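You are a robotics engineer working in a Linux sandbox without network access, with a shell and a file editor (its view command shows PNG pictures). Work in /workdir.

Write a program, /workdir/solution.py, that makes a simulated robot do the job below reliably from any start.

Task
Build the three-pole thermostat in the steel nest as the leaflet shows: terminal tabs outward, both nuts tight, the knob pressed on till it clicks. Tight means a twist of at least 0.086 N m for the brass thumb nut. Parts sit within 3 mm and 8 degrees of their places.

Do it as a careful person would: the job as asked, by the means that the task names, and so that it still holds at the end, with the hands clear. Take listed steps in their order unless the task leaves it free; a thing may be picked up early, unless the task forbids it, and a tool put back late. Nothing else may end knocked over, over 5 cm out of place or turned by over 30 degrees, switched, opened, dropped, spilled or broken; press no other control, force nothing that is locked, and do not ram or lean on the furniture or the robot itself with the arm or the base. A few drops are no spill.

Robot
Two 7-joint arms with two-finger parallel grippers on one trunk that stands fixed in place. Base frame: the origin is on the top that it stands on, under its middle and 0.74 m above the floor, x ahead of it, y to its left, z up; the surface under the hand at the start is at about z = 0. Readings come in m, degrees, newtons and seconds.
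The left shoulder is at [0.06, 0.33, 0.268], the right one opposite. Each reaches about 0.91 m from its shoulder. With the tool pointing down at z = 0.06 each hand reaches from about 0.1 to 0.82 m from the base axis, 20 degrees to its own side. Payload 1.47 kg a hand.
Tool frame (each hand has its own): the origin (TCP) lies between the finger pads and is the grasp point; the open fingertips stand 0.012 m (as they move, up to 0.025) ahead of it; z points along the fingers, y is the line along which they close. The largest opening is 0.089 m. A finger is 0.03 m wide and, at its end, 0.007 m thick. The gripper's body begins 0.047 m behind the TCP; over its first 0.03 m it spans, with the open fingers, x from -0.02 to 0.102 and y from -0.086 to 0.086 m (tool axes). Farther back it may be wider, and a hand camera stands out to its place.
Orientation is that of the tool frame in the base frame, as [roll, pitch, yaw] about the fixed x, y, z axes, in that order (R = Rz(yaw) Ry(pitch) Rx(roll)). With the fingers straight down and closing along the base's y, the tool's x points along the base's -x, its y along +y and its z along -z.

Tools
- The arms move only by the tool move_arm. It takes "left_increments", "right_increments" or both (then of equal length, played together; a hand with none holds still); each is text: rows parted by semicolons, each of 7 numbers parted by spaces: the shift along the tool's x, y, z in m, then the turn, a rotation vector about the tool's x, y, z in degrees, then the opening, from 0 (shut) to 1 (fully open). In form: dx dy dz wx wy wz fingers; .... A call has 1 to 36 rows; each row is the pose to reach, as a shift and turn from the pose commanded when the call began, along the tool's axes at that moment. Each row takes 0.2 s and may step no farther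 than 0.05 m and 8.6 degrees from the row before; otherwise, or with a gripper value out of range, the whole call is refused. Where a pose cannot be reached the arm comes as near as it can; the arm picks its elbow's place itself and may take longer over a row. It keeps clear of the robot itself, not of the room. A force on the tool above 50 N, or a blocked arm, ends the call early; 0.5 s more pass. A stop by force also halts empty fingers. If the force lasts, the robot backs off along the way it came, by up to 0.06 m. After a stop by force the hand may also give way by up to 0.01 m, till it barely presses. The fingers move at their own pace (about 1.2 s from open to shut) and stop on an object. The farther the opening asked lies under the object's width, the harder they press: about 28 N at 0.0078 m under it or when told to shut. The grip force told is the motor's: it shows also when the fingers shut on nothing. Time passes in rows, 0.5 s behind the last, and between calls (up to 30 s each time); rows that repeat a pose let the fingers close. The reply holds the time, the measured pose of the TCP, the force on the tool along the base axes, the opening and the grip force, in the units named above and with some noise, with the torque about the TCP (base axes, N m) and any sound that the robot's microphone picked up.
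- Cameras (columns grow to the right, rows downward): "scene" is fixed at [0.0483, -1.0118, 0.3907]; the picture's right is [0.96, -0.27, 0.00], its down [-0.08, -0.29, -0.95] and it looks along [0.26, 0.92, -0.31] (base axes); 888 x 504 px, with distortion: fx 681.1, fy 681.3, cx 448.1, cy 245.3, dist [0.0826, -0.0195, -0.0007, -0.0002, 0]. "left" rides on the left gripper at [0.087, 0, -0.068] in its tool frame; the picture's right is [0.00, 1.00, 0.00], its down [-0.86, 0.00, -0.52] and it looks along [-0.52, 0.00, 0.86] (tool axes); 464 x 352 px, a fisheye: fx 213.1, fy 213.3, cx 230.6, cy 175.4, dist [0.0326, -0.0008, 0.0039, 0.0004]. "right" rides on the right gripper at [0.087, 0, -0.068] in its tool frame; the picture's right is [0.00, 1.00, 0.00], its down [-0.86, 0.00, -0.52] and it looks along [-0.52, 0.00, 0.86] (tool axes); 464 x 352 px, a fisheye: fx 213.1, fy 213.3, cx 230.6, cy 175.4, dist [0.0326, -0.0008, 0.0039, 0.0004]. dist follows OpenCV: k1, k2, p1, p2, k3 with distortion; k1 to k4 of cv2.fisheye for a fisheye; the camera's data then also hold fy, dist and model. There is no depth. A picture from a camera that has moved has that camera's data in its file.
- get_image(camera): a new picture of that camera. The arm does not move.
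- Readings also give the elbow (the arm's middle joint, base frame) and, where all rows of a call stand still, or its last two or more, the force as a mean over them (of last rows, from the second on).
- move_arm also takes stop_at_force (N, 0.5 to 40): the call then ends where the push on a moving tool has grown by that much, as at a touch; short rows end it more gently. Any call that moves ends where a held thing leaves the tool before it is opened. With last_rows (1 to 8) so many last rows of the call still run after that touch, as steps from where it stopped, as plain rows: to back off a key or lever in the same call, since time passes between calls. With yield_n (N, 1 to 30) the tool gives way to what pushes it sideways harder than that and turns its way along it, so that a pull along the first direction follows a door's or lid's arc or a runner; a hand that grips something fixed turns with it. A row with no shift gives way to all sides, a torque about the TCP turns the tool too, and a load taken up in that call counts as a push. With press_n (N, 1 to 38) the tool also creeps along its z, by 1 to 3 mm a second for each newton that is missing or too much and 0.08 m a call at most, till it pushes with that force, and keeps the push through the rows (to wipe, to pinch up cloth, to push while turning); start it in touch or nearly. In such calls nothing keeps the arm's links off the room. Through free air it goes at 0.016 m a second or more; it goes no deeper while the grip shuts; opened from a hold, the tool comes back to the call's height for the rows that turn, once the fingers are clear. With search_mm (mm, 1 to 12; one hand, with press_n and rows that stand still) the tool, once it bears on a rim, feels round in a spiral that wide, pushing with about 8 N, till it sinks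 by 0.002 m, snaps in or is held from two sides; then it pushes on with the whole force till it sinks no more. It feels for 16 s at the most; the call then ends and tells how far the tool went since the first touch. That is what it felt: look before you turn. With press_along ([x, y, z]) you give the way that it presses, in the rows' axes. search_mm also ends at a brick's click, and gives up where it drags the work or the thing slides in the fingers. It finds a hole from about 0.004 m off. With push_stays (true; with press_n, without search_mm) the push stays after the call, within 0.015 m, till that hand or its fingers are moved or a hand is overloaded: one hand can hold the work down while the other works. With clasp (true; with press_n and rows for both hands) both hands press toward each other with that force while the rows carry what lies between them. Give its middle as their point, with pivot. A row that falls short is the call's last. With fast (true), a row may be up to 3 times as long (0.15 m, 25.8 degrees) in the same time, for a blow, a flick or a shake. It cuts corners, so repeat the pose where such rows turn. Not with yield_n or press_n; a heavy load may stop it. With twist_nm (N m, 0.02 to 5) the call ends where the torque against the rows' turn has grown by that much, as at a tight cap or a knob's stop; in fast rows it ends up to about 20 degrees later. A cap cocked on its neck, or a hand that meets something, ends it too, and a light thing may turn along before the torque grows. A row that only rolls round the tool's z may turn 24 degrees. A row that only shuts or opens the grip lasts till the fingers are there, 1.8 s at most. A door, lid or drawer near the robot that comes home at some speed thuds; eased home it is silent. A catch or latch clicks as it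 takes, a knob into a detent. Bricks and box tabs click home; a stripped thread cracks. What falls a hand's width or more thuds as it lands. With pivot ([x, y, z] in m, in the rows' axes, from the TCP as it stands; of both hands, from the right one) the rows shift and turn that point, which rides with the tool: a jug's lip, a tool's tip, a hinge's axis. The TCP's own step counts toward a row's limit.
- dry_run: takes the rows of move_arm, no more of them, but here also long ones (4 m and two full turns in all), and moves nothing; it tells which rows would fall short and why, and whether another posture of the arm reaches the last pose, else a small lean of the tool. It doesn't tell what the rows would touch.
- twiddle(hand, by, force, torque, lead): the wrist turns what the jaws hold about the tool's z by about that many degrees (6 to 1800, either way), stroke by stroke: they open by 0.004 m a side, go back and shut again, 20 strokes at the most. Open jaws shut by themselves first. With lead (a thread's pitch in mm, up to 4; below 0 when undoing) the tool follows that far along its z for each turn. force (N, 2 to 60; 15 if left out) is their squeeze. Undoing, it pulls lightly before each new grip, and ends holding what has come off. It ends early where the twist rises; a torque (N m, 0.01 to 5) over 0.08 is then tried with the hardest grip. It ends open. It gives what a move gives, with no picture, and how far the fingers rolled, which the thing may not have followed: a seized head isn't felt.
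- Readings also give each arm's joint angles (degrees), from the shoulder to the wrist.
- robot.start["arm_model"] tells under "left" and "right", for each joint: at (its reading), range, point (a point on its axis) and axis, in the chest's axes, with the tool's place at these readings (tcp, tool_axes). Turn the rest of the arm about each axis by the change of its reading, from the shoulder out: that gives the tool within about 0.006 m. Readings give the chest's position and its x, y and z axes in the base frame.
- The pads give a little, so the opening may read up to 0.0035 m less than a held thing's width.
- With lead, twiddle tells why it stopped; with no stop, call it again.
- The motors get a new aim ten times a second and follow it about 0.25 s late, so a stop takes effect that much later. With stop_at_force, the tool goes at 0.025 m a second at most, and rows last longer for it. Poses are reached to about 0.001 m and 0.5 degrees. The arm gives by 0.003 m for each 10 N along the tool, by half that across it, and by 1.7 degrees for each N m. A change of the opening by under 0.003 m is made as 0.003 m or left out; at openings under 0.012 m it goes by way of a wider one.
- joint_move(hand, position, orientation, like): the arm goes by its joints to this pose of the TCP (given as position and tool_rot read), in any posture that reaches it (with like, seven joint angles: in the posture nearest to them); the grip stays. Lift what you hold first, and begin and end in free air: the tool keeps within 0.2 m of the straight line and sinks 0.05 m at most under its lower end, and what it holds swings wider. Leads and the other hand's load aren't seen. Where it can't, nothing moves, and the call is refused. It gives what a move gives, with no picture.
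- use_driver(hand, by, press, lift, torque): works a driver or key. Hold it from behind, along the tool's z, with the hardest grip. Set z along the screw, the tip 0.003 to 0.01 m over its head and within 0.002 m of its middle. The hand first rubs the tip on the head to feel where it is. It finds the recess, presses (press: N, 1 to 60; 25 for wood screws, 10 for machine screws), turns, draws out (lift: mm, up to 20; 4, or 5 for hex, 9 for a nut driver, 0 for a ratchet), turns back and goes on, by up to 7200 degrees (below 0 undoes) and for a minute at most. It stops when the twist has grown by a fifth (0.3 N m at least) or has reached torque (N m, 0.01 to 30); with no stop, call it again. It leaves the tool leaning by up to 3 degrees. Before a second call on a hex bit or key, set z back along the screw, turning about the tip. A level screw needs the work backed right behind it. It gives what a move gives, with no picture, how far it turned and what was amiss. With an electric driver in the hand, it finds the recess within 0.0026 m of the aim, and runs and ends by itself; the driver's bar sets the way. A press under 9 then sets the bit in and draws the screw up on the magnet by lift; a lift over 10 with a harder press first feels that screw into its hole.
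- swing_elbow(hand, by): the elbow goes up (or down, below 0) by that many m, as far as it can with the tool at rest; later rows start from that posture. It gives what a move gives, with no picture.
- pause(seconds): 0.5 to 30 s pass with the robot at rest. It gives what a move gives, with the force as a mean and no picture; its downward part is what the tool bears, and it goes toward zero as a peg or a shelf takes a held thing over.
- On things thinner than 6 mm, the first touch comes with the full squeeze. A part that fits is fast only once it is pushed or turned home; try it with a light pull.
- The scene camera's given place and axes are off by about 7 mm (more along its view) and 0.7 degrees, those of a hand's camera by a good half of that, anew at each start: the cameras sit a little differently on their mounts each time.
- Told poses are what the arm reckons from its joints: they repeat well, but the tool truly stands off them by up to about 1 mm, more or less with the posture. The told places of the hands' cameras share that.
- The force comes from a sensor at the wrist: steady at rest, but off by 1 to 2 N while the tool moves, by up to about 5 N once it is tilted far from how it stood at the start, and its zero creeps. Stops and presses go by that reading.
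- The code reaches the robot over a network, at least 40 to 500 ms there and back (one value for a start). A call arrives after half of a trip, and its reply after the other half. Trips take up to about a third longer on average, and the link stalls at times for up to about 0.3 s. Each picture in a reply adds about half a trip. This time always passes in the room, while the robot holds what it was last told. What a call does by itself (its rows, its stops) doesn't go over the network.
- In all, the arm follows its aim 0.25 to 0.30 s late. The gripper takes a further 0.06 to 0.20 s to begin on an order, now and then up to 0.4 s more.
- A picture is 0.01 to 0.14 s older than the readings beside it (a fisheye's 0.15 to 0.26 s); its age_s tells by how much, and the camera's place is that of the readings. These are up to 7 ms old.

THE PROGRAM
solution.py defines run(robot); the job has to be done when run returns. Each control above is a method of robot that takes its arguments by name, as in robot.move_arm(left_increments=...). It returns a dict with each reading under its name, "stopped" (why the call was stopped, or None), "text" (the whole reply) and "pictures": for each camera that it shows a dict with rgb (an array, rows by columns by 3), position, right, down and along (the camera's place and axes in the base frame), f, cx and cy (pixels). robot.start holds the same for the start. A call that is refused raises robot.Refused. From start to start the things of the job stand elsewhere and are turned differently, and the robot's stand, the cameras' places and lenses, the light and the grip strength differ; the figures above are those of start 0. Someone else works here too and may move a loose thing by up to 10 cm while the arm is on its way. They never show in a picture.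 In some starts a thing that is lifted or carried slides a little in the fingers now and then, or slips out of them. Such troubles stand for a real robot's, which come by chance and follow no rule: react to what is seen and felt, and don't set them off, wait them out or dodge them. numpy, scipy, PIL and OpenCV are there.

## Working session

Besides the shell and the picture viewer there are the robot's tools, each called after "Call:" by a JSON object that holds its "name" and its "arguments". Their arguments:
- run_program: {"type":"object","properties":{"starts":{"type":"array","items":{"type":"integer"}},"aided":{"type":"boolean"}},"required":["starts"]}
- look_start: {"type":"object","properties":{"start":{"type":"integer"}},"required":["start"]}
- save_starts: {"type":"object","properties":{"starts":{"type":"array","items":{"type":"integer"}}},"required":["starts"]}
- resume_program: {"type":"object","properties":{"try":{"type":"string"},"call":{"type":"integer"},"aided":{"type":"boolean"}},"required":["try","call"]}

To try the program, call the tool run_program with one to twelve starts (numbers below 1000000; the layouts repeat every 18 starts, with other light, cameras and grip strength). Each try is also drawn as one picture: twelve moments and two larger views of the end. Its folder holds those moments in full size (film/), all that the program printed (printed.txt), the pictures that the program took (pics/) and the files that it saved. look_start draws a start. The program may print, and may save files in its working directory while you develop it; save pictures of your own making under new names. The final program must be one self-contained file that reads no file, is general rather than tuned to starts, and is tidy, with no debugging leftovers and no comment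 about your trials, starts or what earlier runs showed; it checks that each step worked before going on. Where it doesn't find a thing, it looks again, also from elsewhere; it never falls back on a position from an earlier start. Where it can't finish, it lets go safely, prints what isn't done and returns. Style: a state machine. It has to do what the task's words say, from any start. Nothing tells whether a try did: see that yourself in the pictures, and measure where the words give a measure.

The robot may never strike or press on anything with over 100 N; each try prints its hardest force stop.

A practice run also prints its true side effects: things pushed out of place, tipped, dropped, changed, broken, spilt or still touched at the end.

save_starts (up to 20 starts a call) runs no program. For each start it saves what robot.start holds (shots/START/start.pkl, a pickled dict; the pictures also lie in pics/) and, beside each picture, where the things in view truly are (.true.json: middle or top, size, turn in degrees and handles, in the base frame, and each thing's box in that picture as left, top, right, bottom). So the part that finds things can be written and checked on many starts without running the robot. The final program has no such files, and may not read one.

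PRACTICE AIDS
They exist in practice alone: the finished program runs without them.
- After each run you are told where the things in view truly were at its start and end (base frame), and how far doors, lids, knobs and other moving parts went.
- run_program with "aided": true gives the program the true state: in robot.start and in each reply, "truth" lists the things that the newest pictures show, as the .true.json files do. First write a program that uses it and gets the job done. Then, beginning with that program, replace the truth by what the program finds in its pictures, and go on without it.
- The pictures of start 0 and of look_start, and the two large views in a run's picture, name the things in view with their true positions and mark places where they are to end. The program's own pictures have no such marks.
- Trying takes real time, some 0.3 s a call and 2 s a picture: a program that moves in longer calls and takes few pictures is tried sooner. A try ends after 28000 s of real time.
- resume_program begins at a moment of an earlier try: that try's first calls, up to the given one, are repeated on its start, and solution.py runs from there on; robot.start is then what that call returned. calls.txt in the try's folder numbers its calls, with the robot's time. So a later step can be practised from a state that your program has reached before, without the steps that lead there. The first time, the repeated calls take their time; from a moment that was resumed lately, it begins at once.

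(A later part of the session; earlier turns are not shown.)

```bash
cd /workdir/dev; cat space.py steps.py bench.py
```

```text
from arm import *

ROLLS = np.arange(-170.0, 171.0)
FIXTURE_MARGIN, PATH_MARGIN, ROOMY = 14.0, 7.0, 12.0
LEVELS = (52, 100, 135, 200, 280)


def posture_cost(q):
    """How awkward each posture is: a swung elbow, a twisted forearm, a joint near its end."""
    beyond = np.stack([abs(q[:, 0]) - 100, q[:, 3] - 155, 55 - q[:, 3], abs(q[:, 6]) - 135])
    return 0.3 * (abs(q[:, 2]) + abs(q[:, 4])) + np.maximum(beyond, 0).sum(0)


class Space:
    """The points that one arm has to keep clear of: those of the things closely, and nowhere beneath them;
    those of the fixtures and the other arm with a margin."""

    def __init__(self, arm, things, fixtures):
        self.arm, self.fixtures, self.known = arm, fixtures, {}
        overhang = things[things[:, 2] > 50][::2]
        self.things = np.concatenate([things] + [overhang - depth * Z for depth in (15, 30, 45)])

    def gap(self, solids):
        """The room between the solids and all obstacles."""
        reach = np.array([abs(s.pose[:3, :3]) @ s.half for s in solids])
        middles = np.array([s.pose[:3, 3] for s in solids])
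        low, high = (middles - reach).min(0) - 30, (middles + reach).max(0) + 30
        result = ROOMY
        for points, margin in ((self.things, 0.0), (self.fixtures, FIXTURE_MARGIN)):
            near = points[np.all((points > low) & (points < high), axis=1)]
            result = min(result, gaps(solids, near, ROOMY + margin).min(initial=99) - margin)
        return result

    def posture(self, tool):
        """The easiest joint angles for the tool's pose that keep the limbs clear, with their cost."""
        key = tool.round(2).tobytes()
            self.known[key] = self.easiest(self.arm.chain.postures(tool, ROLLS))

    def easiest(self, q):
        q = q[(abs(q[:, 2]) < 100) & (abs(q[:, 4]) < 110) & (q[:, 3] > 36) & (q[:, 3] < 172) & (abs(q[:, 6]) < 160)]
        for _ in range(6):
            if not len(q):
                break
            costs = posture_cost(q)
            best = q[np.argmin(costs)]
            if self.gap(self.arm.limbs(best)) > 0:
                return best, costs.min()
            q = q[abs(q - best).max(1) > 14]
        return None, np.inf

    def cost(self, tool, opening, rise):
        """How awkward it is to work at this pose and to come down to it from a height; infinite if impossible."""
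        hand = placed(hand_volume(opening), tool)
        joints, cost = self.posture(tool)
        room = self.gap(hand) if np.isfinite(cost) and lowest(hand[2:]) > 4 else -1
        if room < 0.3 or self.posture(raised(tool, rise))[0] is None:
            return np.inf, joints
        return cost + 2.5 * (ROOMY - room), joints

    def sweep(self, start, end):
        """Closely spaced postures on the way from one to another."""
        poses = self.arm.chain.forward(np.linspace(start, end, 9))
        distance, angle = 8 * np.max([apart(a, b) for a, b in zip(poses, poses[1:])], axis=0)
        return np.linspace(start, end, int(max(distance / CARRYING_STEP, angle / 6.5)) + 2)

    def room_at(self, joints, hand):
        """The room round the hand and the limbs in a posture, and how low the hand reaches."""
        solids = placed(hand, self.arm.chain.forward(joints))
        return self.gap(solids + self.arm.limbs(joints)), lowest(solids)

    def is_free(self, postures, hand, margin):
        """Whether the way keeps the margin and stays above the loose things; a high end may be tighter."""
        for room, height in (self.room_at(joints, hand) for joints in (postures[0], postures[-1])):
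            margin = min(margin, room - 2) if height > LEVELS[2] - 8 else margin
        way = (self.room_at(joints, hand) for a, b in zip(postures, postures[1:]) for joints in self.sweep(a, b))
        return all(room >= margin and height > LEVELS[0] - 10 for room, height in way)

    def stops_over(self, tool, hand):
        """Poses straight above the tool's from which it may travel, with their postures, the lowest first."""
        rises = sorted({max(0.0, level - lowest(placed(hand, tool))) for level in LEVELS})
        stops = [(raised(tool, rise), self.posture(raised(tool, rise))[0]) for rise in rises]
        if tool is self.arm.aim and rises[0] == 0:
            stops[0] = tool, self.arm.joints
        return [stop for stop in stops if stop[1] is not None]

    def route(self, goal, hand):
        """The stops of a free way from above the hand to above the goal, if need be with the hand drawn in."""
        pairs = list(product(self.stops_over(self.arm.aim, hand), self.stops_over(goal, hand)))
        pairs.sort(key=lambda pair: pair[0][0][2, 3] + pair[1][0][2, 3] + 0.5 * abs(pair[0][0][2, 3] - pair[1][0][2, 3]))
        foot = self.arm.chain.shoulder * (1, 1, 0)
        for hub in (None, (370, 300), (370, 180), (280, 360)):
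            for first, last in pairs:
                hubs = [pointing_down(foot + hub[0] * unit(T[:3, 3] * (1, 1, 0) - foot) + hub[1] * Z,
                                      yaw_of(T @ frame(rotation=rot(X, 180.0)))) for T, _ in (first, last) if hub]
                stops = [first, *((T, self.posture(T)[0]) for T in hubs), last]
                if all(q is not None for _, q in stops) and self.is_free([q for _, q in stops], hand, PATH_MARGIN):
                    return zip(*stops)
        raise Trouble(f"no free way for the {self.arm.name} hand")

    def travel(self, goal, opening):
        """Take the hand up, across and down to the goal, with the fingers at the opening when it is there."""
        arm = self.arm
        hand = hand_volume(arm.width) + (arm.load.solids if arm.load else hand_volume(opening))
        route, postures = self.route(goal, hand)
        log("route", arm.name, *[T[:3, 3].round() for T in route], postures[-1].round())  #dev
        arm.parked = False
        if apart(route[0], arm.aim)[0] >= 1:
            arm.go(route[0])
        arm.opening = opening
        way = np.concatenate([self.sweep(a, b)[1:] for a, b in zip(postures, postures[1:])])
        poses = [*arm.chain.forward(way)[:-1:1 if arm.load else 2], route[-1]]
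        arm.move([T for a, b in zip([arm.aim] + poses, poses) for T in line(a, b, 48.0)])
        if apart(arm.pose, route[-1])[0] > 4 or abs(arm.joints - postures[-1]).max() > 30:
            log("posture off by", (arm.joints - postures[-1]).round(), apart(arm.pose, route[-1]))  #dev
            if self.is_free([arm.joints, postures[-1]], hand, ROOMY):
                arm.swing(route[-1], postures[-1])
        if apart(arm.aim, goal)[0] > 1.5:
            arm.go(goal)
        distance, angle = apart(arm.pose, goal)
        if distance > 4 or angle > 3:
            raise Trouble(f"the {arm.name} hand does not get there")
from space import *

Grip = namedtuple("Grip", "yaws width tip x shift", defaults=(0.0, 0.0))
Grip.__doc__ = "The fingers close along y, turned by a yaw, 'tip' above the foot; the pads stand aside by the shift."
ACROSS, ALONG, ALL_ROUND = (0, 180), (90, 270), tuple(range(0, 360, 15))

Step = namedtuple("Step", "name kind base seat entry grip release short", defaults=(0.0,))
Step.__doc__ = """One part to fit. Its seat is given in the frame of the base, the part that takes it. The last
'entry' millimetres of its way down are guided, and the fingers may have to let go 'short' of the seat."""

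SPARE_GRIPS = {
    BODY: [Grip(ALONG, 82, 4), *(Grip(ALL_ROUND, 8.5, 32, PILLAR_X * side) for side in SIDES)],
    TERMINAL: [Grip(ACROSS, 10, 10), Grip(ALONG, 10, 6)],
    BRIDGE: [Grip(ACROSS, 14, 23), Grip(ALONG, 12, 16)],
    YOKE: [Grip(ACROSS, 24, 2, shift=10 * side) for side in SIDES],
    CAPSULE: [Grip(ALL_ROUND, 32.4, 8.5)],
    BRACKET: [Grip(ALL_ROUND, 6, 16)],
    NUT: [Grip(ALL_ROUND, 16, 2.5, shift=8 * side) for side in SIDES],
    KNOB: [Grip(ALL_ROUND, 28, 13)],
}


def leaflet_steps():
    steps = [Step("switch body", BODY, NEST, frame((0, 0, NEST_TOP)), 7, Grip(ACROSS, 54, 6), 10)]
    for x, y in product((-1, 1, 0), SIDES):
        grip = Grip(ACROSS, 10, 10, shift=7 * x * y) if x else Grip(ACROSS, 10, 12.5)
        seat = frame((PITCH * x, PITCH * y, POCKET_FLOOR), 90 + 90 * y)
        steps.append(Step(f"terminal {len(steps)}", TERMINAL, BODY, seat, 7, grip, 3.5, 0 if x else 4.5))
    for number, x in enumerate((0, 1, -1), 1):
        seat = frame((PITCH * x, 0, POCKET_FLOOR))
        steps.append(Step(f"bridge {number}", BRIDGE, BODY, seat, 7, Grip(ACROSS, 14, 23, shift=5 * x), 3.5))
    steps += [Step("yoke", YOKE, BODY, frame((0, 0, 39)), 33, Grip(ACROSS, 24, 2), 8),
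              Step("capsule", CAPSULE, YOKE, frame((0, 0, 5)), 4, Grip(ACROSS, 32.4, 8.5), 6),
              Step("bracket", BRACKET, BODY, frame((0, 0, 56)), 10, Grip(ACROSS, 40, 2), 8)]
    for number, x in enumerate(SIDES, 1):
        steps.append(Step(f"nut {number}", NUT, BRACKET, frame((PILLAR_X * x, 0, 8)), 8, Grip(ALL_ROUND, 16, 2.5), 8, 4.9))
    return steps + [Step("knob", KNOB, BRACKET, frame((0, 0, 19.7)), 12, Grip(ALL_ROUND, 28, 6), 10, 1.8)]


def tool_for(grip, yaw, lean=0.0):
    """The tool's pose in the part's frame. A leaning finger takes the part with its lower corner."""
    height = grip.tip + 5.5 * abs(np.sin(np.radians(lean)))
    tip = pointing_down(grip.x * X + grip.shift * rot(Z, yaw % 180) @ X + height * Z, yaw, lean)
    return tip @ frame((11 * np.sign(lean), 0, -fingertip(grip.width)))


STEPS = leaflet_steps()


def step_for(kind):
    return next(step for step in STEPS if step.kind is kind)
from steps import *
from scipy.spatial import KDTree

Plan = namedtuple("Plan", "cost arm thing grip hold opening goal turn")
Plan.__doc__ = """How a thing is taken ('hold' is the tool's pose in its frame) and the pose that it is brought to.
'turn' is its yaw in its seat, or None if the goal is a place on the mat."""


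def leaflet_probes():
    """The leaflet's lower margin and the mat before it and beside its corners."""
    slope, x = np.array([0, np.cos(np.radians(55)), np.sin(np.radians(55))]), np.linspace(-1, 1, 24)
    groups = [(np.outer(200 * x, X) + 9 * slope, MATERIALS.index("paper"), 1), (np.outer(200 * x, X) - 9 * Y, MAT, 1)]
    for side in SIDES:
        groups += [(np.outer(201 * side + 3 * x, X) + np.outer(12 + 6 * x, slope), MATERIALS.index("paper"), 0.4),
                   (np.outer(221 * side + 4 * x, X) + np.outer(-1 + 0 * x, Y), MAT, 0.4)]
    return Probes(groups)


def find_nest(views):
    found = []
    for view in views:
        scan = Scan(view, [])
        found += [scan.examine(NEST, pose, []) for pose in scan.candidates(NEST, [], 800)]
    return max((thing for thing in found if thing.score > SURE), key=lambda thing: thing.score, default=None)


def find_leaflet(views, nest):
    """The nest's pose with its y toward the leaflet, and the leaflet's pose; None if that is not seen."""
    probes, scans, best = leaflet_probes(), [Scan(view, []) for view in views], (0.7, None)
    places = np.array(list(product(np.arange(-180, 181, 6), np.arange(140, 301, 5), [0])), float)
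    for half_turn, yaw in product((0, 180), (-5, -2.5, 0, 2.5, 5)):
        turned = nest.pose @ frame(yaw=half_turn)
        points = apply(turned, places[:, None] + probes.points @ rot(Z, yaw).T)
        likeness, seen = np.stack([scan.read(points, probes.material) for scan in scans], axis=1)
        scores = probes.score((likeness * seen).sum(0) / np.maximum(seen.sum(0), 1), seen.any(0))
        if scores.max() > best[0]:
            best = scores.max(), (turned, turned @ frame(places[np.argmax(scores)], yaw))
    log("leaflet", best[0], best[1] and to_twist(inv(best[1][0]) @ best[1][1]))  #dev
    return best[1]


def find_load(view, load, width, others, lifted):
    """Where the held thing is. While it stands its height is known; once lifted it may have slid down."""
    about = view.tool @ frame((0, 0, fingertip(width) - 3))
    slack, slides = ((0.3, 0.3, 2, 0.2, 0.7, 0.5), (0, 4, 8)) if lifted else ((1.5, 0.5, 0.3, 0.2, 0.7, 0.5), (0,))
    fits = [fit([view], load.kind.solids, raised(view.tool @ load.pose, -slide), slack, others, about, (6, 4, 3, 2, 2))
            for slide in slides]
    return max(fits, key=lambda found: found.quality)


class Bench:
    """What is known of the bench: the furniture, the assembly so far and the loose things."""

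    def __init__(self, arms):
        self.arms, self.assembly, self.loose = arms, [], []
        self.furniture, self.furniture_cloud = [], np.zeros((0, 3))
        self.furnish(stand_model([arm.chain.shoulder for arm in arms]))
        self.spots, self.seen_from, self.shunned = np.zeros((0, 3)), np.zeros(0), []

    def furnish(self, solids):
        self.furniture += solids
        self.furniture_cloud = surface(self.furniture, 18.0)

    def lay_out(self, nest_pose, leaflet_pose):
        """Take in where the nest and the furniture stand, and list the spots where a part might lie."""
        self.assembly = [Thing(NEST, nest_pose)]
        self.furnish(placed(leaflet_model(), leaflet_pose) + placed(board_model(), nest_pose))
        spots = apply(nest_pose, list(product(np.arange(-600, 601, 40), np.arange(-400, 401, 40), [8])))
        reach = np.min([np.linalg.norm((spots - arm.chain.shoulder)[:, :2], axis=1) for arm in self.arms], axis=0)
        free = gaps(self.furniture + self.nest.solids, spots, 30) > 14
        self.spots = spots[free & (reach < 880) & (spots[:, 0] > -30)]
        self.seen_from = np.full(len(self.spots), np.inf)
        for arm in self.arms:
            arm.rest, arm.parked = self.resting_posture(arm), False

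    def resting_posture(self, arm):
        """A posture in which the arm waits, drawn in and away from the nest."""
        shoulder, options = arm.chain.shoulder, []
        space = Space(arm, np.zeros((0, 3)), self.furniture_cloud)
        for outward, turn, height in product(range(-30, 51, 10), (0, 90, -90), (300, 370)):
            bearing = outward * np.sign(shoulder[1])
            tool = pointing_down(shoulder * (1, 1, 0) + 280 * rot(Z, bearing) @ X + height * Z, bearing + turn)
            cost, joints = space.cost(tool, FULL_OPENING, 0)
            x, y, _ = apply(inv(self.nest.pose), tool[:3, 3])
            cost += abs(turn) / 30 + height / 20 - outward / 3 + max(0, 400 - np.hypot(x, y)) / 3
            options.append((cost if y < 340 else np.inf, joints))
        cost, joints = min(options, key=lambda option: option[0])
        return joints if np.isfinite(cost) else arm.joints

    @property
    def nest(self):
        return self.assembly[0]

    @property
    def trays(self):
        return [thing for thing in self.loose if thing.kind in TRAYS]

    def fitted(self, kind):
        return [thing for thing in self.assembly if thing.kind is kind]

    def other(self, arm):
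        return self.arms[1 - self.arms.index(arm)]

    def space(self, arm, without=None, travelling=False):
        """The room for an arm to work in while the other rests, or to travel in now, clear above the assembly."""
        clouds, other = [thing.cloud for thing in self.assembly + self.loose if thing is not without], self.other(arm)
        if travelling:
            top = max(thing.cloud[:, 2].max() for thing in self.assembly)
            clouds.append(surface(placed([box("unknown", span(110), span(110), (0, top))], self.nest.pose), 9.0))
        limbs = surface(other.solids(other.joints if travelling else other.rest), 25.0)
        return Space(arm, np.concatenate(clouds), np.concatenate([self.furniture_cloud, limbs]))

    def seat(self, step):
        """Where the step's part is to sit, also if what takes it is still to come."""
        bases = self.fitted(step.base)
        return (bases[0].pose if bases else self.seat(step_for(step.base))) @ step.seat

    def from_nest(self, places):
        return np.linalg.norm((places - self.nest.place)[..., :2], axis=-1)

    def take_away(self, taken):
        """Strike a thing off the list, and whatever else was thought to lie in its place."""
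        self.loose = [thing for thing in self.loose if thing.kind in TRAYS or gaps(taken.solids, thing.cloud, 5).min() > 0]

    def forget(self, place, radius):
        """Count the spots round a place as not yet seen."""
        self.seen_from[np.linalg.norm((self.spots - place)[:, :2], axis=1) < radius] = np.inf

    def take_in(self, arm, view, expected=None):
        """Bring the list of loose things up to date with a view; returns the expected one as it shows there."""
        self.loose = [thing for thing in self.loose if thing is not expected]
        held, other = placed(arm.load.solids, view.tool) if arm.load else [], self.other(arm)
        scan = Scan(view, self.furniture + solids_of(self.assembly) + other.solids(other.joints) + held)
        reach = min(500.0, 2.0 * view.eye[2])
        seen = np.all([scan.shows(self.spots + 22 * offset, reach) for offset in (X, Y, -X, -Y)], axis=0)
        self.seen_from[seen] = np.minimum(self.seen_from, np.linalg.norm(self.spots - view.eye, axis=1))[seen]
        self.merge(scan, TRAYS, [], reach)
        scan.cover([solid for tray in self.trays for solid in tray.solids[1:]])
        wanted = [kind for kind in PARTS if len(self.fitted(kind)) < kind.count]
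        self.loose = [thing for thing in self.loose if thing.kind in TRAYS or thing.kind in wanted]
        found = self.merge(scan, wanted, self.trays, reach)
        if not expected:
            return None
        for thing in found:
            if np.linalg.norm(thing.place - expected.place) < 0.5 * expected.kind.radius + 10:
                return thing if thing.kind is expected.kind else None
        thing = scan.examine(expected.kind, expected.pose, self.trays)
        log("second look", show([thing]), thing.info)  #dev
        if thing.score < 0.8 * SURE:
            return None
        self.loose.append(thing)
        return thing

    def merge(self, scan, kinds, trays, reach):
        """Drop the things that the scan belies and add those that it shows anew or more finely."""
        old = {thing: scan.colour(thing, trays) for thing in self.loose if thing.kind in kinds}
        belied = [thing for thing, colour in old.items() if colour < 0.33 and scan.shows(thing.cloud, reach).mean() > 0.7]
        self.loose = [thing for thing in self.loose if thing not in belied]
        found = scan.things(kinds, trays, reach)
        for new in found:
            rivals = [thing for thing in self.loose if thing in old and (thing.kind is new.kind and new.kind in TRAYS or
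                      gaps(thing.solids, new.cloud, 5).min() < 1)]
            if all(new.score > thing.score * (new.pixel / thing.pixel) ** 0.5 - 0.12 or old[thing] < 0.45 for thing in rivals):
                self.loose = [thing for thing in self.loose if thing not in rivals] + [new]
        return [thing for thing in found if thing in self.loose]

    def register(self, view, base, others):
        """How far off the assembly stands in this view; the base part's own play is taken up as well."""
        solids = solids_of(self.assembly)
        whole = fit([view], solids, frame(), (2, 2, 0.5, 0.15, 0.15, 1), others, frame(base.place))
        if whole.quality < 0.4:
            raise Trouble("the assembly does not look as it should")
        rest = placed(solids_of([thing for thing in self.assembly if thing is not base]), whole.pose) + others
        part = fit([view], base.kind.solids, whole.pose @ base.pose, (0.3, 0.3, 0.1, 0.02, 0.02, 0.3), rest, reaches=(3, 2, 2))
        log("register", to_twist(inv(frame(base.place)) @ whole.pose @ frame(base.place)), whole.quality, whole.count, "base", to_twist(inv(whole.pose @ base.pose) @ part.pose), part.quality, part.count)  #dev
        if base is not self.nest:
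            base.pose = inv(whole.pose) @ part.pose
        return whole.pose

    def next_spot(self, hint):
        """The spot nearest to the hint that has not been seen well, and a height to look at it from."""
        if not np.any(self.seen_from > 320):
            self.forget(hint, np.inf)
        limit, height = (470, 250) if np.any(self.seen_from > 470) else (320, 160)
        nearest = np.argmin(np.where(self.seen_from > limit, np.linalg.norm(self.spots - hint, axis=1), np.inf))
        self.seen_from[np.linalg.norm(self.spots - self.spots[nearest], axis=1) < 60] = 320
        return self.spots[nearest], height

    def over_nest(self, arm, height):
        """A pose over the empty nest, with the fingers closing along its length if they can."""
        space, options = self.space(arm), []
        for yaw in range(0, 360, 15):
            tool = self.nest.pose @ pointing_down(10 * rot(Z, yaw) @ X + height * Z, yaw)
            cost, joints = space.cost(tool, FULL_OPENING, 0)
            if np.isfinite(cost) and not self.is_shunned(arm, tool):
                options.append((cost + self.effort(arm, tool, joints) + abs(wrap(yaw - 90, 180)), tool))
        if not options:
            raise Trouble(f"the {arm.name} hand does not reach the nest")
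        return min(options, key=lambda option: option[0])[1]

    def is_shunned(self, arm, tool):
        """Whether the arm has already failed at this pose."""
        return any(arm is other and np.linalg.norm((tool - pose)[:2, 3]) < 25 and apart(tool, pose)[1] < 12
                   for other, pose in self.shunned)

    def effort(self, arm, tool, joints):
        """The cost of getting an arm from where it is to a posture."""
        change = np.linalg.norm(tool[:2, 3] - arm.pose[:2, 3]) / 30 + apart(tool, arm.pose)[1] / 12
        crossing = max(0, -tool[1, 3] * np.sign(arm.chain.shoulder[1]) - 120) / 8
        return min(change, 15) + abs(joints[6] - arm.joints[6]) / 30 + crossing + 15 * arm.parked

    def viewpoint(self, spot, height, turn=0.0):
        """An arm and a pose from which it sees the spot well, or None."""
        for leans in ((0,), (25, -20), (45,)):
            options = []
            for arm in self.arms:
                space = self.space(arm)
                for yaw, lean in product(np.arange(0, 360, 30.0) + turn, leans):
                    tool = pointing_down(spot, yaw, lean) @ frame((0, 0, -height))
                    cost, joints = space.cost(tool, FULL_OPENING, 0)
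                    if np.isfinite(cost) and not self.is_shunned(arm, tool):
                        options.append((cost + self.effort(arm, tool, joints), arm, tool))
            if options:
                return min(options, key=lambda option: option[0])[1:]
        return None

    def picks(self, thing, grips, leans):
        """All ways to take the thing, as plans that lack their goal."""
        for arm in self.arms:
            space = self.space(arm, without=thing)
            for grip, lean in product(grips, leans):
                for yaw, (slack, extra) in product(grip.yaws, ((14, 0), (7, 15))):
                    hold, opening = tool_for(grip, yaw, lean), min(grip.width + slack, FULL_OPENING)
                    tool = thing.pose @ hold
                    if self.is_shunned(arm, tool) or lean and gaps(placed(hand_volume(opening), hold), thing.kind.cloud, 5).min() < 0.3:
                        continue
                    cost, joints = space.cost(tool, opening, 70)
                    if np.isfinite(cost):
                        cost += extra + abs(lean) + self.effort(arm, tool, joints)
                        yield Plan(cost, arm, thing, grip, hold, opening, None, None), joints, space

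    def plan(self, step, things):
        """The best plan for one of the things: to its seat if that can be done, else to a handier place."""
        for planner in (self.plan_to_seat, self.plan_to_shift):
            plans = [planner(step if thing.kind is step.kind else step_for(thing.kind), thing) for thing in things
                     if thing.kind is step.kind or planner == self.plan_to_shift]
            plans = [plan for plan in plans if plan]
            if plans:
                return min(plans, key=lambda plan: plan.cost - 60 * plan.thing.score)
        return None

    def plan_to_seat(self, step, thing):
        """The easiest way to take the thing and seat it in the same grip, or None."""
        seat, plans = self.seat(step), []
        for turn in range(0, 360, step.kind.period or 90):
            grip = step.grip._replace(shift=step.grip.shift * np.cos(np.radians(turn)))
            for plan, joints, space in self.picks(thing, [grip], (0,)):
                yaw = turn if step.kind.period else turn + yaw_of(pointing_down(Z, 0) @ inv(plan.hold))
                goal = seat @ frame(yaw=yaw)
                cost, end = space.cost(raised(goal @ plan.hold, step.short + 1), grip.width + step.release, 80)
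                if np.isfinite(cost) and not self.is_shunned(plan.arm, goal @ plan.hold):
                    cost += plan.cost + abs(end[6] - joints[6]) / 12 + 20 * (turn % 180 > 0)
                    plans.append(plan._replace(cost=cost, goal=goal, turn=yaw))
        return min(plans, key=lambda plan: plan.cost, default=None)

    def plan_to_shift(self, step, thing):
        """The easiest way to take the thing anyhow and put it where it can be taken properly, or None."""
        for leans in ((0,), (15, 30, -15), (45, -25)):
            picks = [plan for plan, _, _ in self.picks(thing, [step.grip], leans)]
            picks += [plan._replace(cost=plan.cost + 25) for plan, _, _ in self.picks(thing, SPARE_GRIPS[thing.kind], leans)]
            for plan in sorted(picks, key=lambda plan: plan.cost)[:4]:
                goal = self.free_place(step, plan)
                if goal is not None:
                    return plan._replace(goal=goal)
        return None

    def free_place(self, step, plan):
        """A pose on the bare mat where the plan's grip can put its thing and a grip for the seat can take it."""
        kind, space = plan.thing.kind, self.space(plan.arm, without=plan.thing)
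        spots = self.spots[np.isfinite(self.seen_from)] * (1, 1, 0)
        obstacles = np.concatenate([space.things, space.fixtures[space.fixtures[:, 2] < 250]])
        room = KDTree(obstacles[:, :2]).query(spots[:, :2])[0] - kind.radius
        room[self.from_nest(spots) < 110 + kind.radius] = 0
        costs = np.linalg.norm(spots - plan.thing.place, axis=1) + self.from_nest(spots)
        costs += 3 * abs(np.linalg.norm((spots - plan.arm.chain.shoulder)[:, :2], axis=1) - 450) - 8 * np.minimum(room, 60)
        for spot in spots[np.argsort(np.where(room > 25, costs, np.inf))[:min(8, np.sum(room > 25))]]:
            for turn in (0, 45, -45, 90, -90, 180):
                goal = frame(spot, yaw_of(plan.thing.pose) + turn)
                if space.cost(goal @ plan.hold, plan.opening, 70)[0] < 60:
                    loose, self.loose = self.loose, [thing for thing in self.loose if thing is not plan.thing]
                    onward, self.loose = self.plan_to_seat(step, Thing(kind, goal)), loose
                    if onward:
                        return goal
        return None
```

```bash
cd /workdir/dev; cat job.py; cat xnut.py
```

```text
from bench import *
from collections import Counter

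MOST_TRIES = {"orient": 5, "search": 16, "approach": 10, "grasp": 8, "align": 10, "insert": 5, "check": 8,
              "tighten": 4, "click": 4, "recover": 5}
HOVER = 12.0
NUT_TORQUE, THREAD_PITCH = 0.14, 0.8
KNOB_PUSHES = (12, 22, 31, 37, 42, 46)


class Job:
    """The state machine: each state is a method that returns the next one."""

    def __init__(self, robot):
        self.link = Link(robot)
        self.arms = [Arm(self.link, name) for name in ("left", "right")]
        self.bench, self.todo, self.tries = Bench(self.arms), list(STEPS), Counter()
        self.overviews = [(arm, arm.view_of(arm.first_picture)) for arm in self.arms]
        self.uncalibrated, self.arm, self.plan = list(self.arms), self.arms[0], None
        self.hint, self.offset, self.seat = None, frame(), frame()

    def run(self, state):
        while state:
            self.tries[state.__name__] += 1
            if self.tries[state.__name__] > MOST_TRIES.get(state.__name__, np.inf):
                state = self.give_up
            log("==", state.__name__, self.todo[0].name if self.todo else "")  #dev
            snapshot(self, state)  #dev
            try:
                state = state()
            except Trouble as trouble:
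                print(f"{state.__name__}: {trouble}")
                log("TROUBLE", trouble)  #dev
                state = None if state == self.give_up else self.recover

    @property
    def step(self):
        return self.todo[0]

    def park(self, arm):
        if not arm.parked:
            self.bench.space(arm, travelling=True).travel(arm.chain.forward(arm.rest), FULL_OPENING)
            arm.parked = True

    def bring(self, arm, goal, opening):
        """Clear the other arm away and take this one to the goal."""
        self.park(self.bench.other(arm))
        self.arm = arm
        self.bench.shunned.append((arm, goal))
        self.bench.space(arm, travelling=True).travel(goal, opening)
        self.bench.shunned.pop()

    def orient(self):
        """Find the nest and the leaflet, whose side tells which way round the thermostat is built."""
        views = [view for _, view in self.overviews]
        nest = find_nest(views)
        layout = nest and find_leaflet(views, nest)
        if layout:
            self.bench.lay_out(*layout)
            return self.calibrate
        for arm in self.arms:
            turn = (35, -70, 105, -140, 0)[self.tries["orient"] - 1]
            arm.go(raised(arm.aim, max(0, 460 - arm.aim[2, 3])) @ frame(yaw=turn))
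            self.overviews.append((arm, arm.look()))
        return self.orient

    def calibrate(self):
        """Measure a camera's mount from the fingers' outline against the bright nest."""
        bench, nest = self.bench, self.bench.nest
        arm = min(self.uncalibrated, key=lambda arm: np.linalg.norm(arm.pose[:3, 3] - nest.place))
        self.bring(arm, bench.over_nest(arm, 250), FULL_OPENING)
        view, mount = arm.look(), arm.mount
        if len(self.uncalibrated) == 2:
            nest.pose = fit([view], NEST.solids, nest.pose, (8, 8, 0.01, 0.01, 0.01, 3)).pose
            bench.take_in(arm, view)
        self.bring(arm, bench.over_nest(arm, 50), FULL_OPENING)
        close_view = arm.calibrate(nest.solids)
        views = [view for owner, view in self.overviews if owner is arm] + [view, close_view]
        for view in views:
            view.pose = view.tool @ arm.mount
        found = fit(views[-2:], NEST.solids, nest.pose, (5, 5, 0.01, 0.01, 0.01, 2))
        log("nest", to_twist(inv(nest.pose) @ found.pose), found.quality)  #dev
        if found.quality < 0.5:
            arm.mount = mount
            raise Trouble("the nest is not where it was seen")
        nest.pose = found.pose
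        if len(self.uncalibrated) == 2:
            bench.loose = []
        for view in views[:-1]:
            bench.take_in(arm, view)
        self.uncalibrated.remove(arm)
        return self.calibrate if self.uncalibrated else self.choose

    def choose(self):
        """Plan how to fetch the next part."""
        if not self.todo:
            return self.finish
        bench = self.bench
        log(show(bench.loose))  #dev
        crowding = [thing for thing in bench.loose if thing.kind in (BRACKET, NUT, KNOB) and bench.from_nest(thing.place) < 85]
        due = [thing for thing in bench.loose if thing.kind is self.step.kind]
        self.plan = bench.plan(self.step, crowding) or bench.plan(self.step, due)
        return self.approach if self.plan else self.search

    def search(self):
        """Look at the nearest stretch of the bench that has not been seen well."""
        bench = self.bench
        homes = [tray.place for tray in bench.trays if tray.kind.solids[0].material == self.step.kind.home]
        if homes and self.hint is None:
            self.hint = homes[0]
            bench.forget(self.hint, 90)
        spot, height = bench.next_spot(bench.nest.place if self.hint is None else self.hint)
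        viewpoint = bench.viewpoint(spot, height, 7.0 * self.tries["search"])
        log("search", spot, height, viewpoint is not None)  #dev
        if viewpoint:
            self.bring(*viewpoint, FULL_OPENING)
            bench.take_in(self.arm, self.arm.look())
        return self.choose

    def approach(self):
        """Hover over the part and look at it from near by."""
        plan, arm, bench = self.plan, self.plan.arm, self.bench
        tool = plan.thing.pose @ plan.hold
        rise = max(plan.thing.cloud[:, 2].max() + 25, 52) - lowest(placed(hand_volume(plan.opening), tool))
        log("plan", arm.name, show([plan.thing]), plan.grip[1:], plan.opening, "cost", plan.cost, plan.turn, to_twist(plan.goal))  #dev
        self.bring(arm, raised(tool, rise), plan.opening)
        thing = bench.take_in(arm, arm.look(), plan.thing)
        log("shown", show([thing] if thing else []), thing and getattr(thing, "info", None))  #dev
        if not thing:
            self.hint = plan.thing.place
            bench.forget(self.hint, 130)
            return self.choose
        self.plan = bench.plan(self.step, [thing])
        if not self.plan:
            return self.choose
        distance, angle = apart(self.plan.thing.pose @ self.plan.hold, tool)
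        return self.grasp if self.plan.arm is arm and distance < 12 and angle < 20 else self.approach

    def grasp(self):
        plan, arm = self.plan, self.arm
        tool = plan.thing.pose @ plan.hold
        arm.opening = plan.opening
        arm.go(raised(tool, max(0, (arm.aim - tool)[2, 3])))
        arm.go(raised(tool, max(4, plan.thing.kind.height - plan.grip.tip + 4)))
        if arm.feel(tool, 9, step=3):
            raise Trouble(f"the fingers met something on their way to the {plan.thing.kind.name}")
        arm.grip(0)
        log("width", arm.width, "tool off", to_twist(inv(tool) @ arm.pose))  #dev
        if abs(arm.width - plan.grip.width + 0.5) > 2.5:
            raise Trouble(f"the fingers did not close on the {plan.thing.kind.name} as they should")
        aside = (inv(arm.pose) @ plan.thing.pose - inv(plan.hold))[:3, 3] * (1, 0, 1)
        arm.load = Thing(plan.thing.kind, frame(aside) @ inv(plan.hold))
        self.bench.take_away(plan.thing)
        return self.carry

    def locate_load(self, view, lifted=True):
        arm = self.arm
        held = find_load(view, arm.load, arm.width, solids_of(self.bench.assembly + self.bench.loose), lifted)
        log("held", to_twist(inv(view.tool) @ held.pose @ inv(arm.load.pose)), held.quality, held.count)  #dev
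        if held.quality > 0.35:
            arm.load.pose = inv(view.tool) @ held.pose

    def carry(self):
        arm, plan = self.arm, self.plan
        self.bring(arm, raised(plan.goal @ inv(arm.load.pose), 50 if plan.turn is None else self.step.entry + HOVER), 0)
        self.make_sure_of_load()
        return self.set_down if plan.turn is None else self.align

    def make_sure_of_load(self):
        if self.arm.width < self.plan.grip.width - 4:
            raise Trouble(f"the {self.arm.load.kind.name} has left the fingers")

    def locate_seat(self, view, part_pose):
        base = self.bench.fitted(self.step.base)[0]
        self.offset = self.bench.register(view, base, placed(self.step.kind.solids, part_pose))
        self.seat = self.offset @ base.pose @ self.step.seat @ frame(yaw=self.plan.turn)

    def align(self):
        """See how the part sits in the fingers and where its seat is, and bring the one over the other."""
        arm, step = self.arm, self.step
        view = arm.look()
        self.make_sure_of_load()
        self.locate_load(view)
        self.locate_seat(view, view.tool @ arm.load.pose)
        error = to_twist(inv(self.seat) @ view.tool @ arm.load.pose)
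        log("correction", error)  #dev
        if np.linalg.norm(error[:2]) < 2.5 and np.linalg.norm(error[3:]) < 2:
            return self.insert
        arm.go(raised(self.seat @ inv(arm.load.pose), step.entry + HOVER))
        return self.align

    def height_of_load(self):
        return (inv(self.seat) @ self.arm.pose @ self.arm.load.pose)[2, 3]

    def insert(self):
        """Lower the part till it touches; from a rim, feel for the way in."""
        arm, step = self.arm, self.step
        tool = self.seat @ inv(arm.load.pose)
        arm.go(raised(tool, step.entry + 3))
        touched = arm.feel(raised(tool, -3), 7)
        log("height", self.height_of_load(), touched, "off", to_twist(inv(self.seat) @ arm.pose @ arm.load.pose))  #dev
        if self.height_of_load() > step.short + 2:
            arm.follow([arm.aim] * 3, press_n=8, search_mm=3)
            log("height", self.height_of_load())  #dev
        self.make_sure_of_load()
        if self.height_of_load() > step.short + 2:
            arm.go(raised(arm.aim, step.entry + HOVER - self.height_of_load()))
            return self.align
        return self.tighten if step.kind is NUT else self.release

    def tighten(self):
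        """Run the nut down its thread till the wrist feels the torque."""
        arm = self.arm
        for _ in range(6):
            stopped = arm.use("twiddle", by=1800, lead=THREAD_PITCH, torque=NUT_TORQUE)
            log("height", self.height_of_load())  #dev
            if stopped:
                break
        arm.opening = arm.width
        if not stopped or "torque" not in stopped or self.height_of_load() > 2:
            raise Trouble("the nut does not come tight")
        return self.release

    def release(self):
        arm, step = self.arm, self.step
        arm.grip(self.plan.grip.width + step.release)
        arm.load = None
        arm.go(raised(arm.aim, step.kind.height - self.plan.grip.tip + 12))
        return self.click if step.kind is KNOB else self.check

    def click(self):
        """Press on the knob with shut fingers, harder and harder, till it snaps home."""
        arm = self.arm
        top = self.seat @ self.plan.hold
        top[:3, 3] = apply(self.seat, (0, 0, KNOB.height + fingertip(0)))
        arm.opening = 0
        arm.go(raised(top, 12))
        arm.grip(0)
        zero, self.link.sounds = arm.force, []
        arm.feel(raised(top, -6), 4)
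        for push in KNOB_PUSHES:
            if any("snap" in sound for sound in self.link.sounds):
                break
            force = arm.force - zero
            arm.move(line(arm.aim, frame((force[0] / 6.7, force[1] / 6.7, (force[2] - push) / 2.6)) @ arm.aim, 1.5))
            log("push", push, arm.force - zero, (arm.pose - top)[:3, 3])  #dev
        arm.go(raised(arm.aim, 45))
        arm.opening = 60
        arm.go(raised(top, 18))
        return self.check

    def check(self):
        """See that the part sits in its seat."""
        arm, step, bench = self.arm, self.step, self.bench
        view = arm.look()
        self.locate_seat(view, self.seat)
        others = placed(solids_of(bench.assembly), self.offset)
        found = max((fit([view], step.kind.solids, raised(self.seat, height), (0.4, 0.4, 2, 1, 1, 2), others,
                         reaches=(5, 3, 2, 2)) for height in (0, 3, 6)), key=lambda found: found.quality)
        log("seated", to_twist(inv(self.seat) @ found.pose), found.quality, found.count)  #dev
        if found.quality < 0.4 or (inv(self.seat) @ found.pose)[2, 3] > 2.2:
            log("NOT SEATED")  #dev
            return self.give_up
        bench.assembly.append(Thing(step.kind, bench.fitted(step.base)[0].pose @ step.seat))
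        bench.shunned.clear()
        self.todo.pop(0)
        self.tries.clear()
        self.hint = None
        return self.choose

    def set_down(self):
        """Put the part on a free place, to be taken anew."""
        arm, plan = self.arm, self.plan
        tool = plan.goal @ inv(arm.load.pose)
        arm.go(raised(tool, HOVER + 3))
        arm.feel(raised(tool, -5), 5)
        arm.grip(plan.opening)
        self.bench.loose.append(Thing(arm.load.kind, plan.goal))
        arm.load = None
        return self.choose

    def recover(self):
        arm = self.arm
        if arm.load and arm.width > self.plan.grip.width - 4:
            return self.carry
        if self.plan:
            self.hint = arm.pose[:3, 3] * (1, 1, 0)
            self.bench.forget(self.hint, 130)
            arm.load = None
            arm.grip(arm.width + 5)
        arm.go(raised(arm.aim, max(10, 150 - arm.aim[2, 3])))
        arm.grip(FULL_OPENING)
        if self.uncalibrated:
            return self.calibrate if self.bench.assembly else self.orient
        self.bench.take_in(arm, arm.look())
        return self.choose

    def finish(self):
        self.park(self.arm)
        print("The thermostat is built.")

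    def give_up(self):
        print("Not done:", ", ".join(step.name for step in self.todo))


def run(robot):
    DEV["file"] = open("log.txt", "w")  #dev
    if RESUME:  #dev
        DEV["job"], state = revive(robot, RESUME)  #dev
        return DEV["job"].run(state)  #dev
    job = Job(robot)
    DEV["job"] = job  #dev
    job.run(job.orient)
from job import *
class XJob(Job):
    def truth(self, tag):
        arm = self.arm
        r = self.link.robot.get_image(camera=arm.name); DEV['calls'] += 1
        t = [x for x in r.get('truth', []) if ('nut' in x['name'] or 'bracket' in x['name']) and np.linalg.norm(np.array(x['centre'][:2]) * 1000 - self.seat[:2, 3]) < 160]
        log("T", tag, [(x['name'][-3:], apply(inv(self.seat), np.array(x['centre']) * 1000).round(1).tolist(), x['yaw'], x['foot_top_z']) for x in t])
    def insert(self):
        if self.step.kind is not NUT:
            return super().insert()
        arm, step = self.arm, self.step
        self.n = getattr(self, 'n', 0) + 1; self.tries.clear()
        if self.n > 9: return None
        rng = np.random.default_rng(self.n + int(arm.aim[0, 3]))
        a = rng.uniform(0, 360); off = rot(Z, a) @ X * [0, 0.5, 1.0, 0.7, 1.3, 0.7, 1.6, 0.5, 1.0][self.n - 1]
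        tool = frame(off) @ self.seat @ inv(arm.load.pose)
        arm.go(raised(tool, step.entry + 3))
        zero = arm.force
        touched = arm.feel(raised(tool, -3), 7)
        log("X offset", off, "height", self.height_of_load(), "F", arm.force - zero, "off", to_twist(inv(self.seat) @ arm.pose @ arm.load.pose)[:3])
        self.truth("touch")
        if self.height_of_load() < 7.0:
            stopped = arm.use("twiddle", by=300, lead=THREAD_PITCH, torque=NUT_TORQUE)
            self.truth("turned")
            if stopped and "nothing" in stopped: return None
            for _ in range(2):
                stopped = arm.use("twiddle", by=-600, lead=-THREAD_PITCH)
                self.truth("undone")
                if stopped: break
            arm.grip(0)
            if arm.width < 10: return None
        arm.go(raised(arm.aim, 20 - self.height_of_load()))
        arm.go(raised(tool, 20))
        return self.align
def run(robot):
    DEV["file"] = open("log.txt", "w")
    job = XJob(robot); DEV["job"] = job
    job.todo = [s for s in STEPS if s.kind in (BODY, YOKE, BRACKET, NUT)]
    job.run(job.orient)
```

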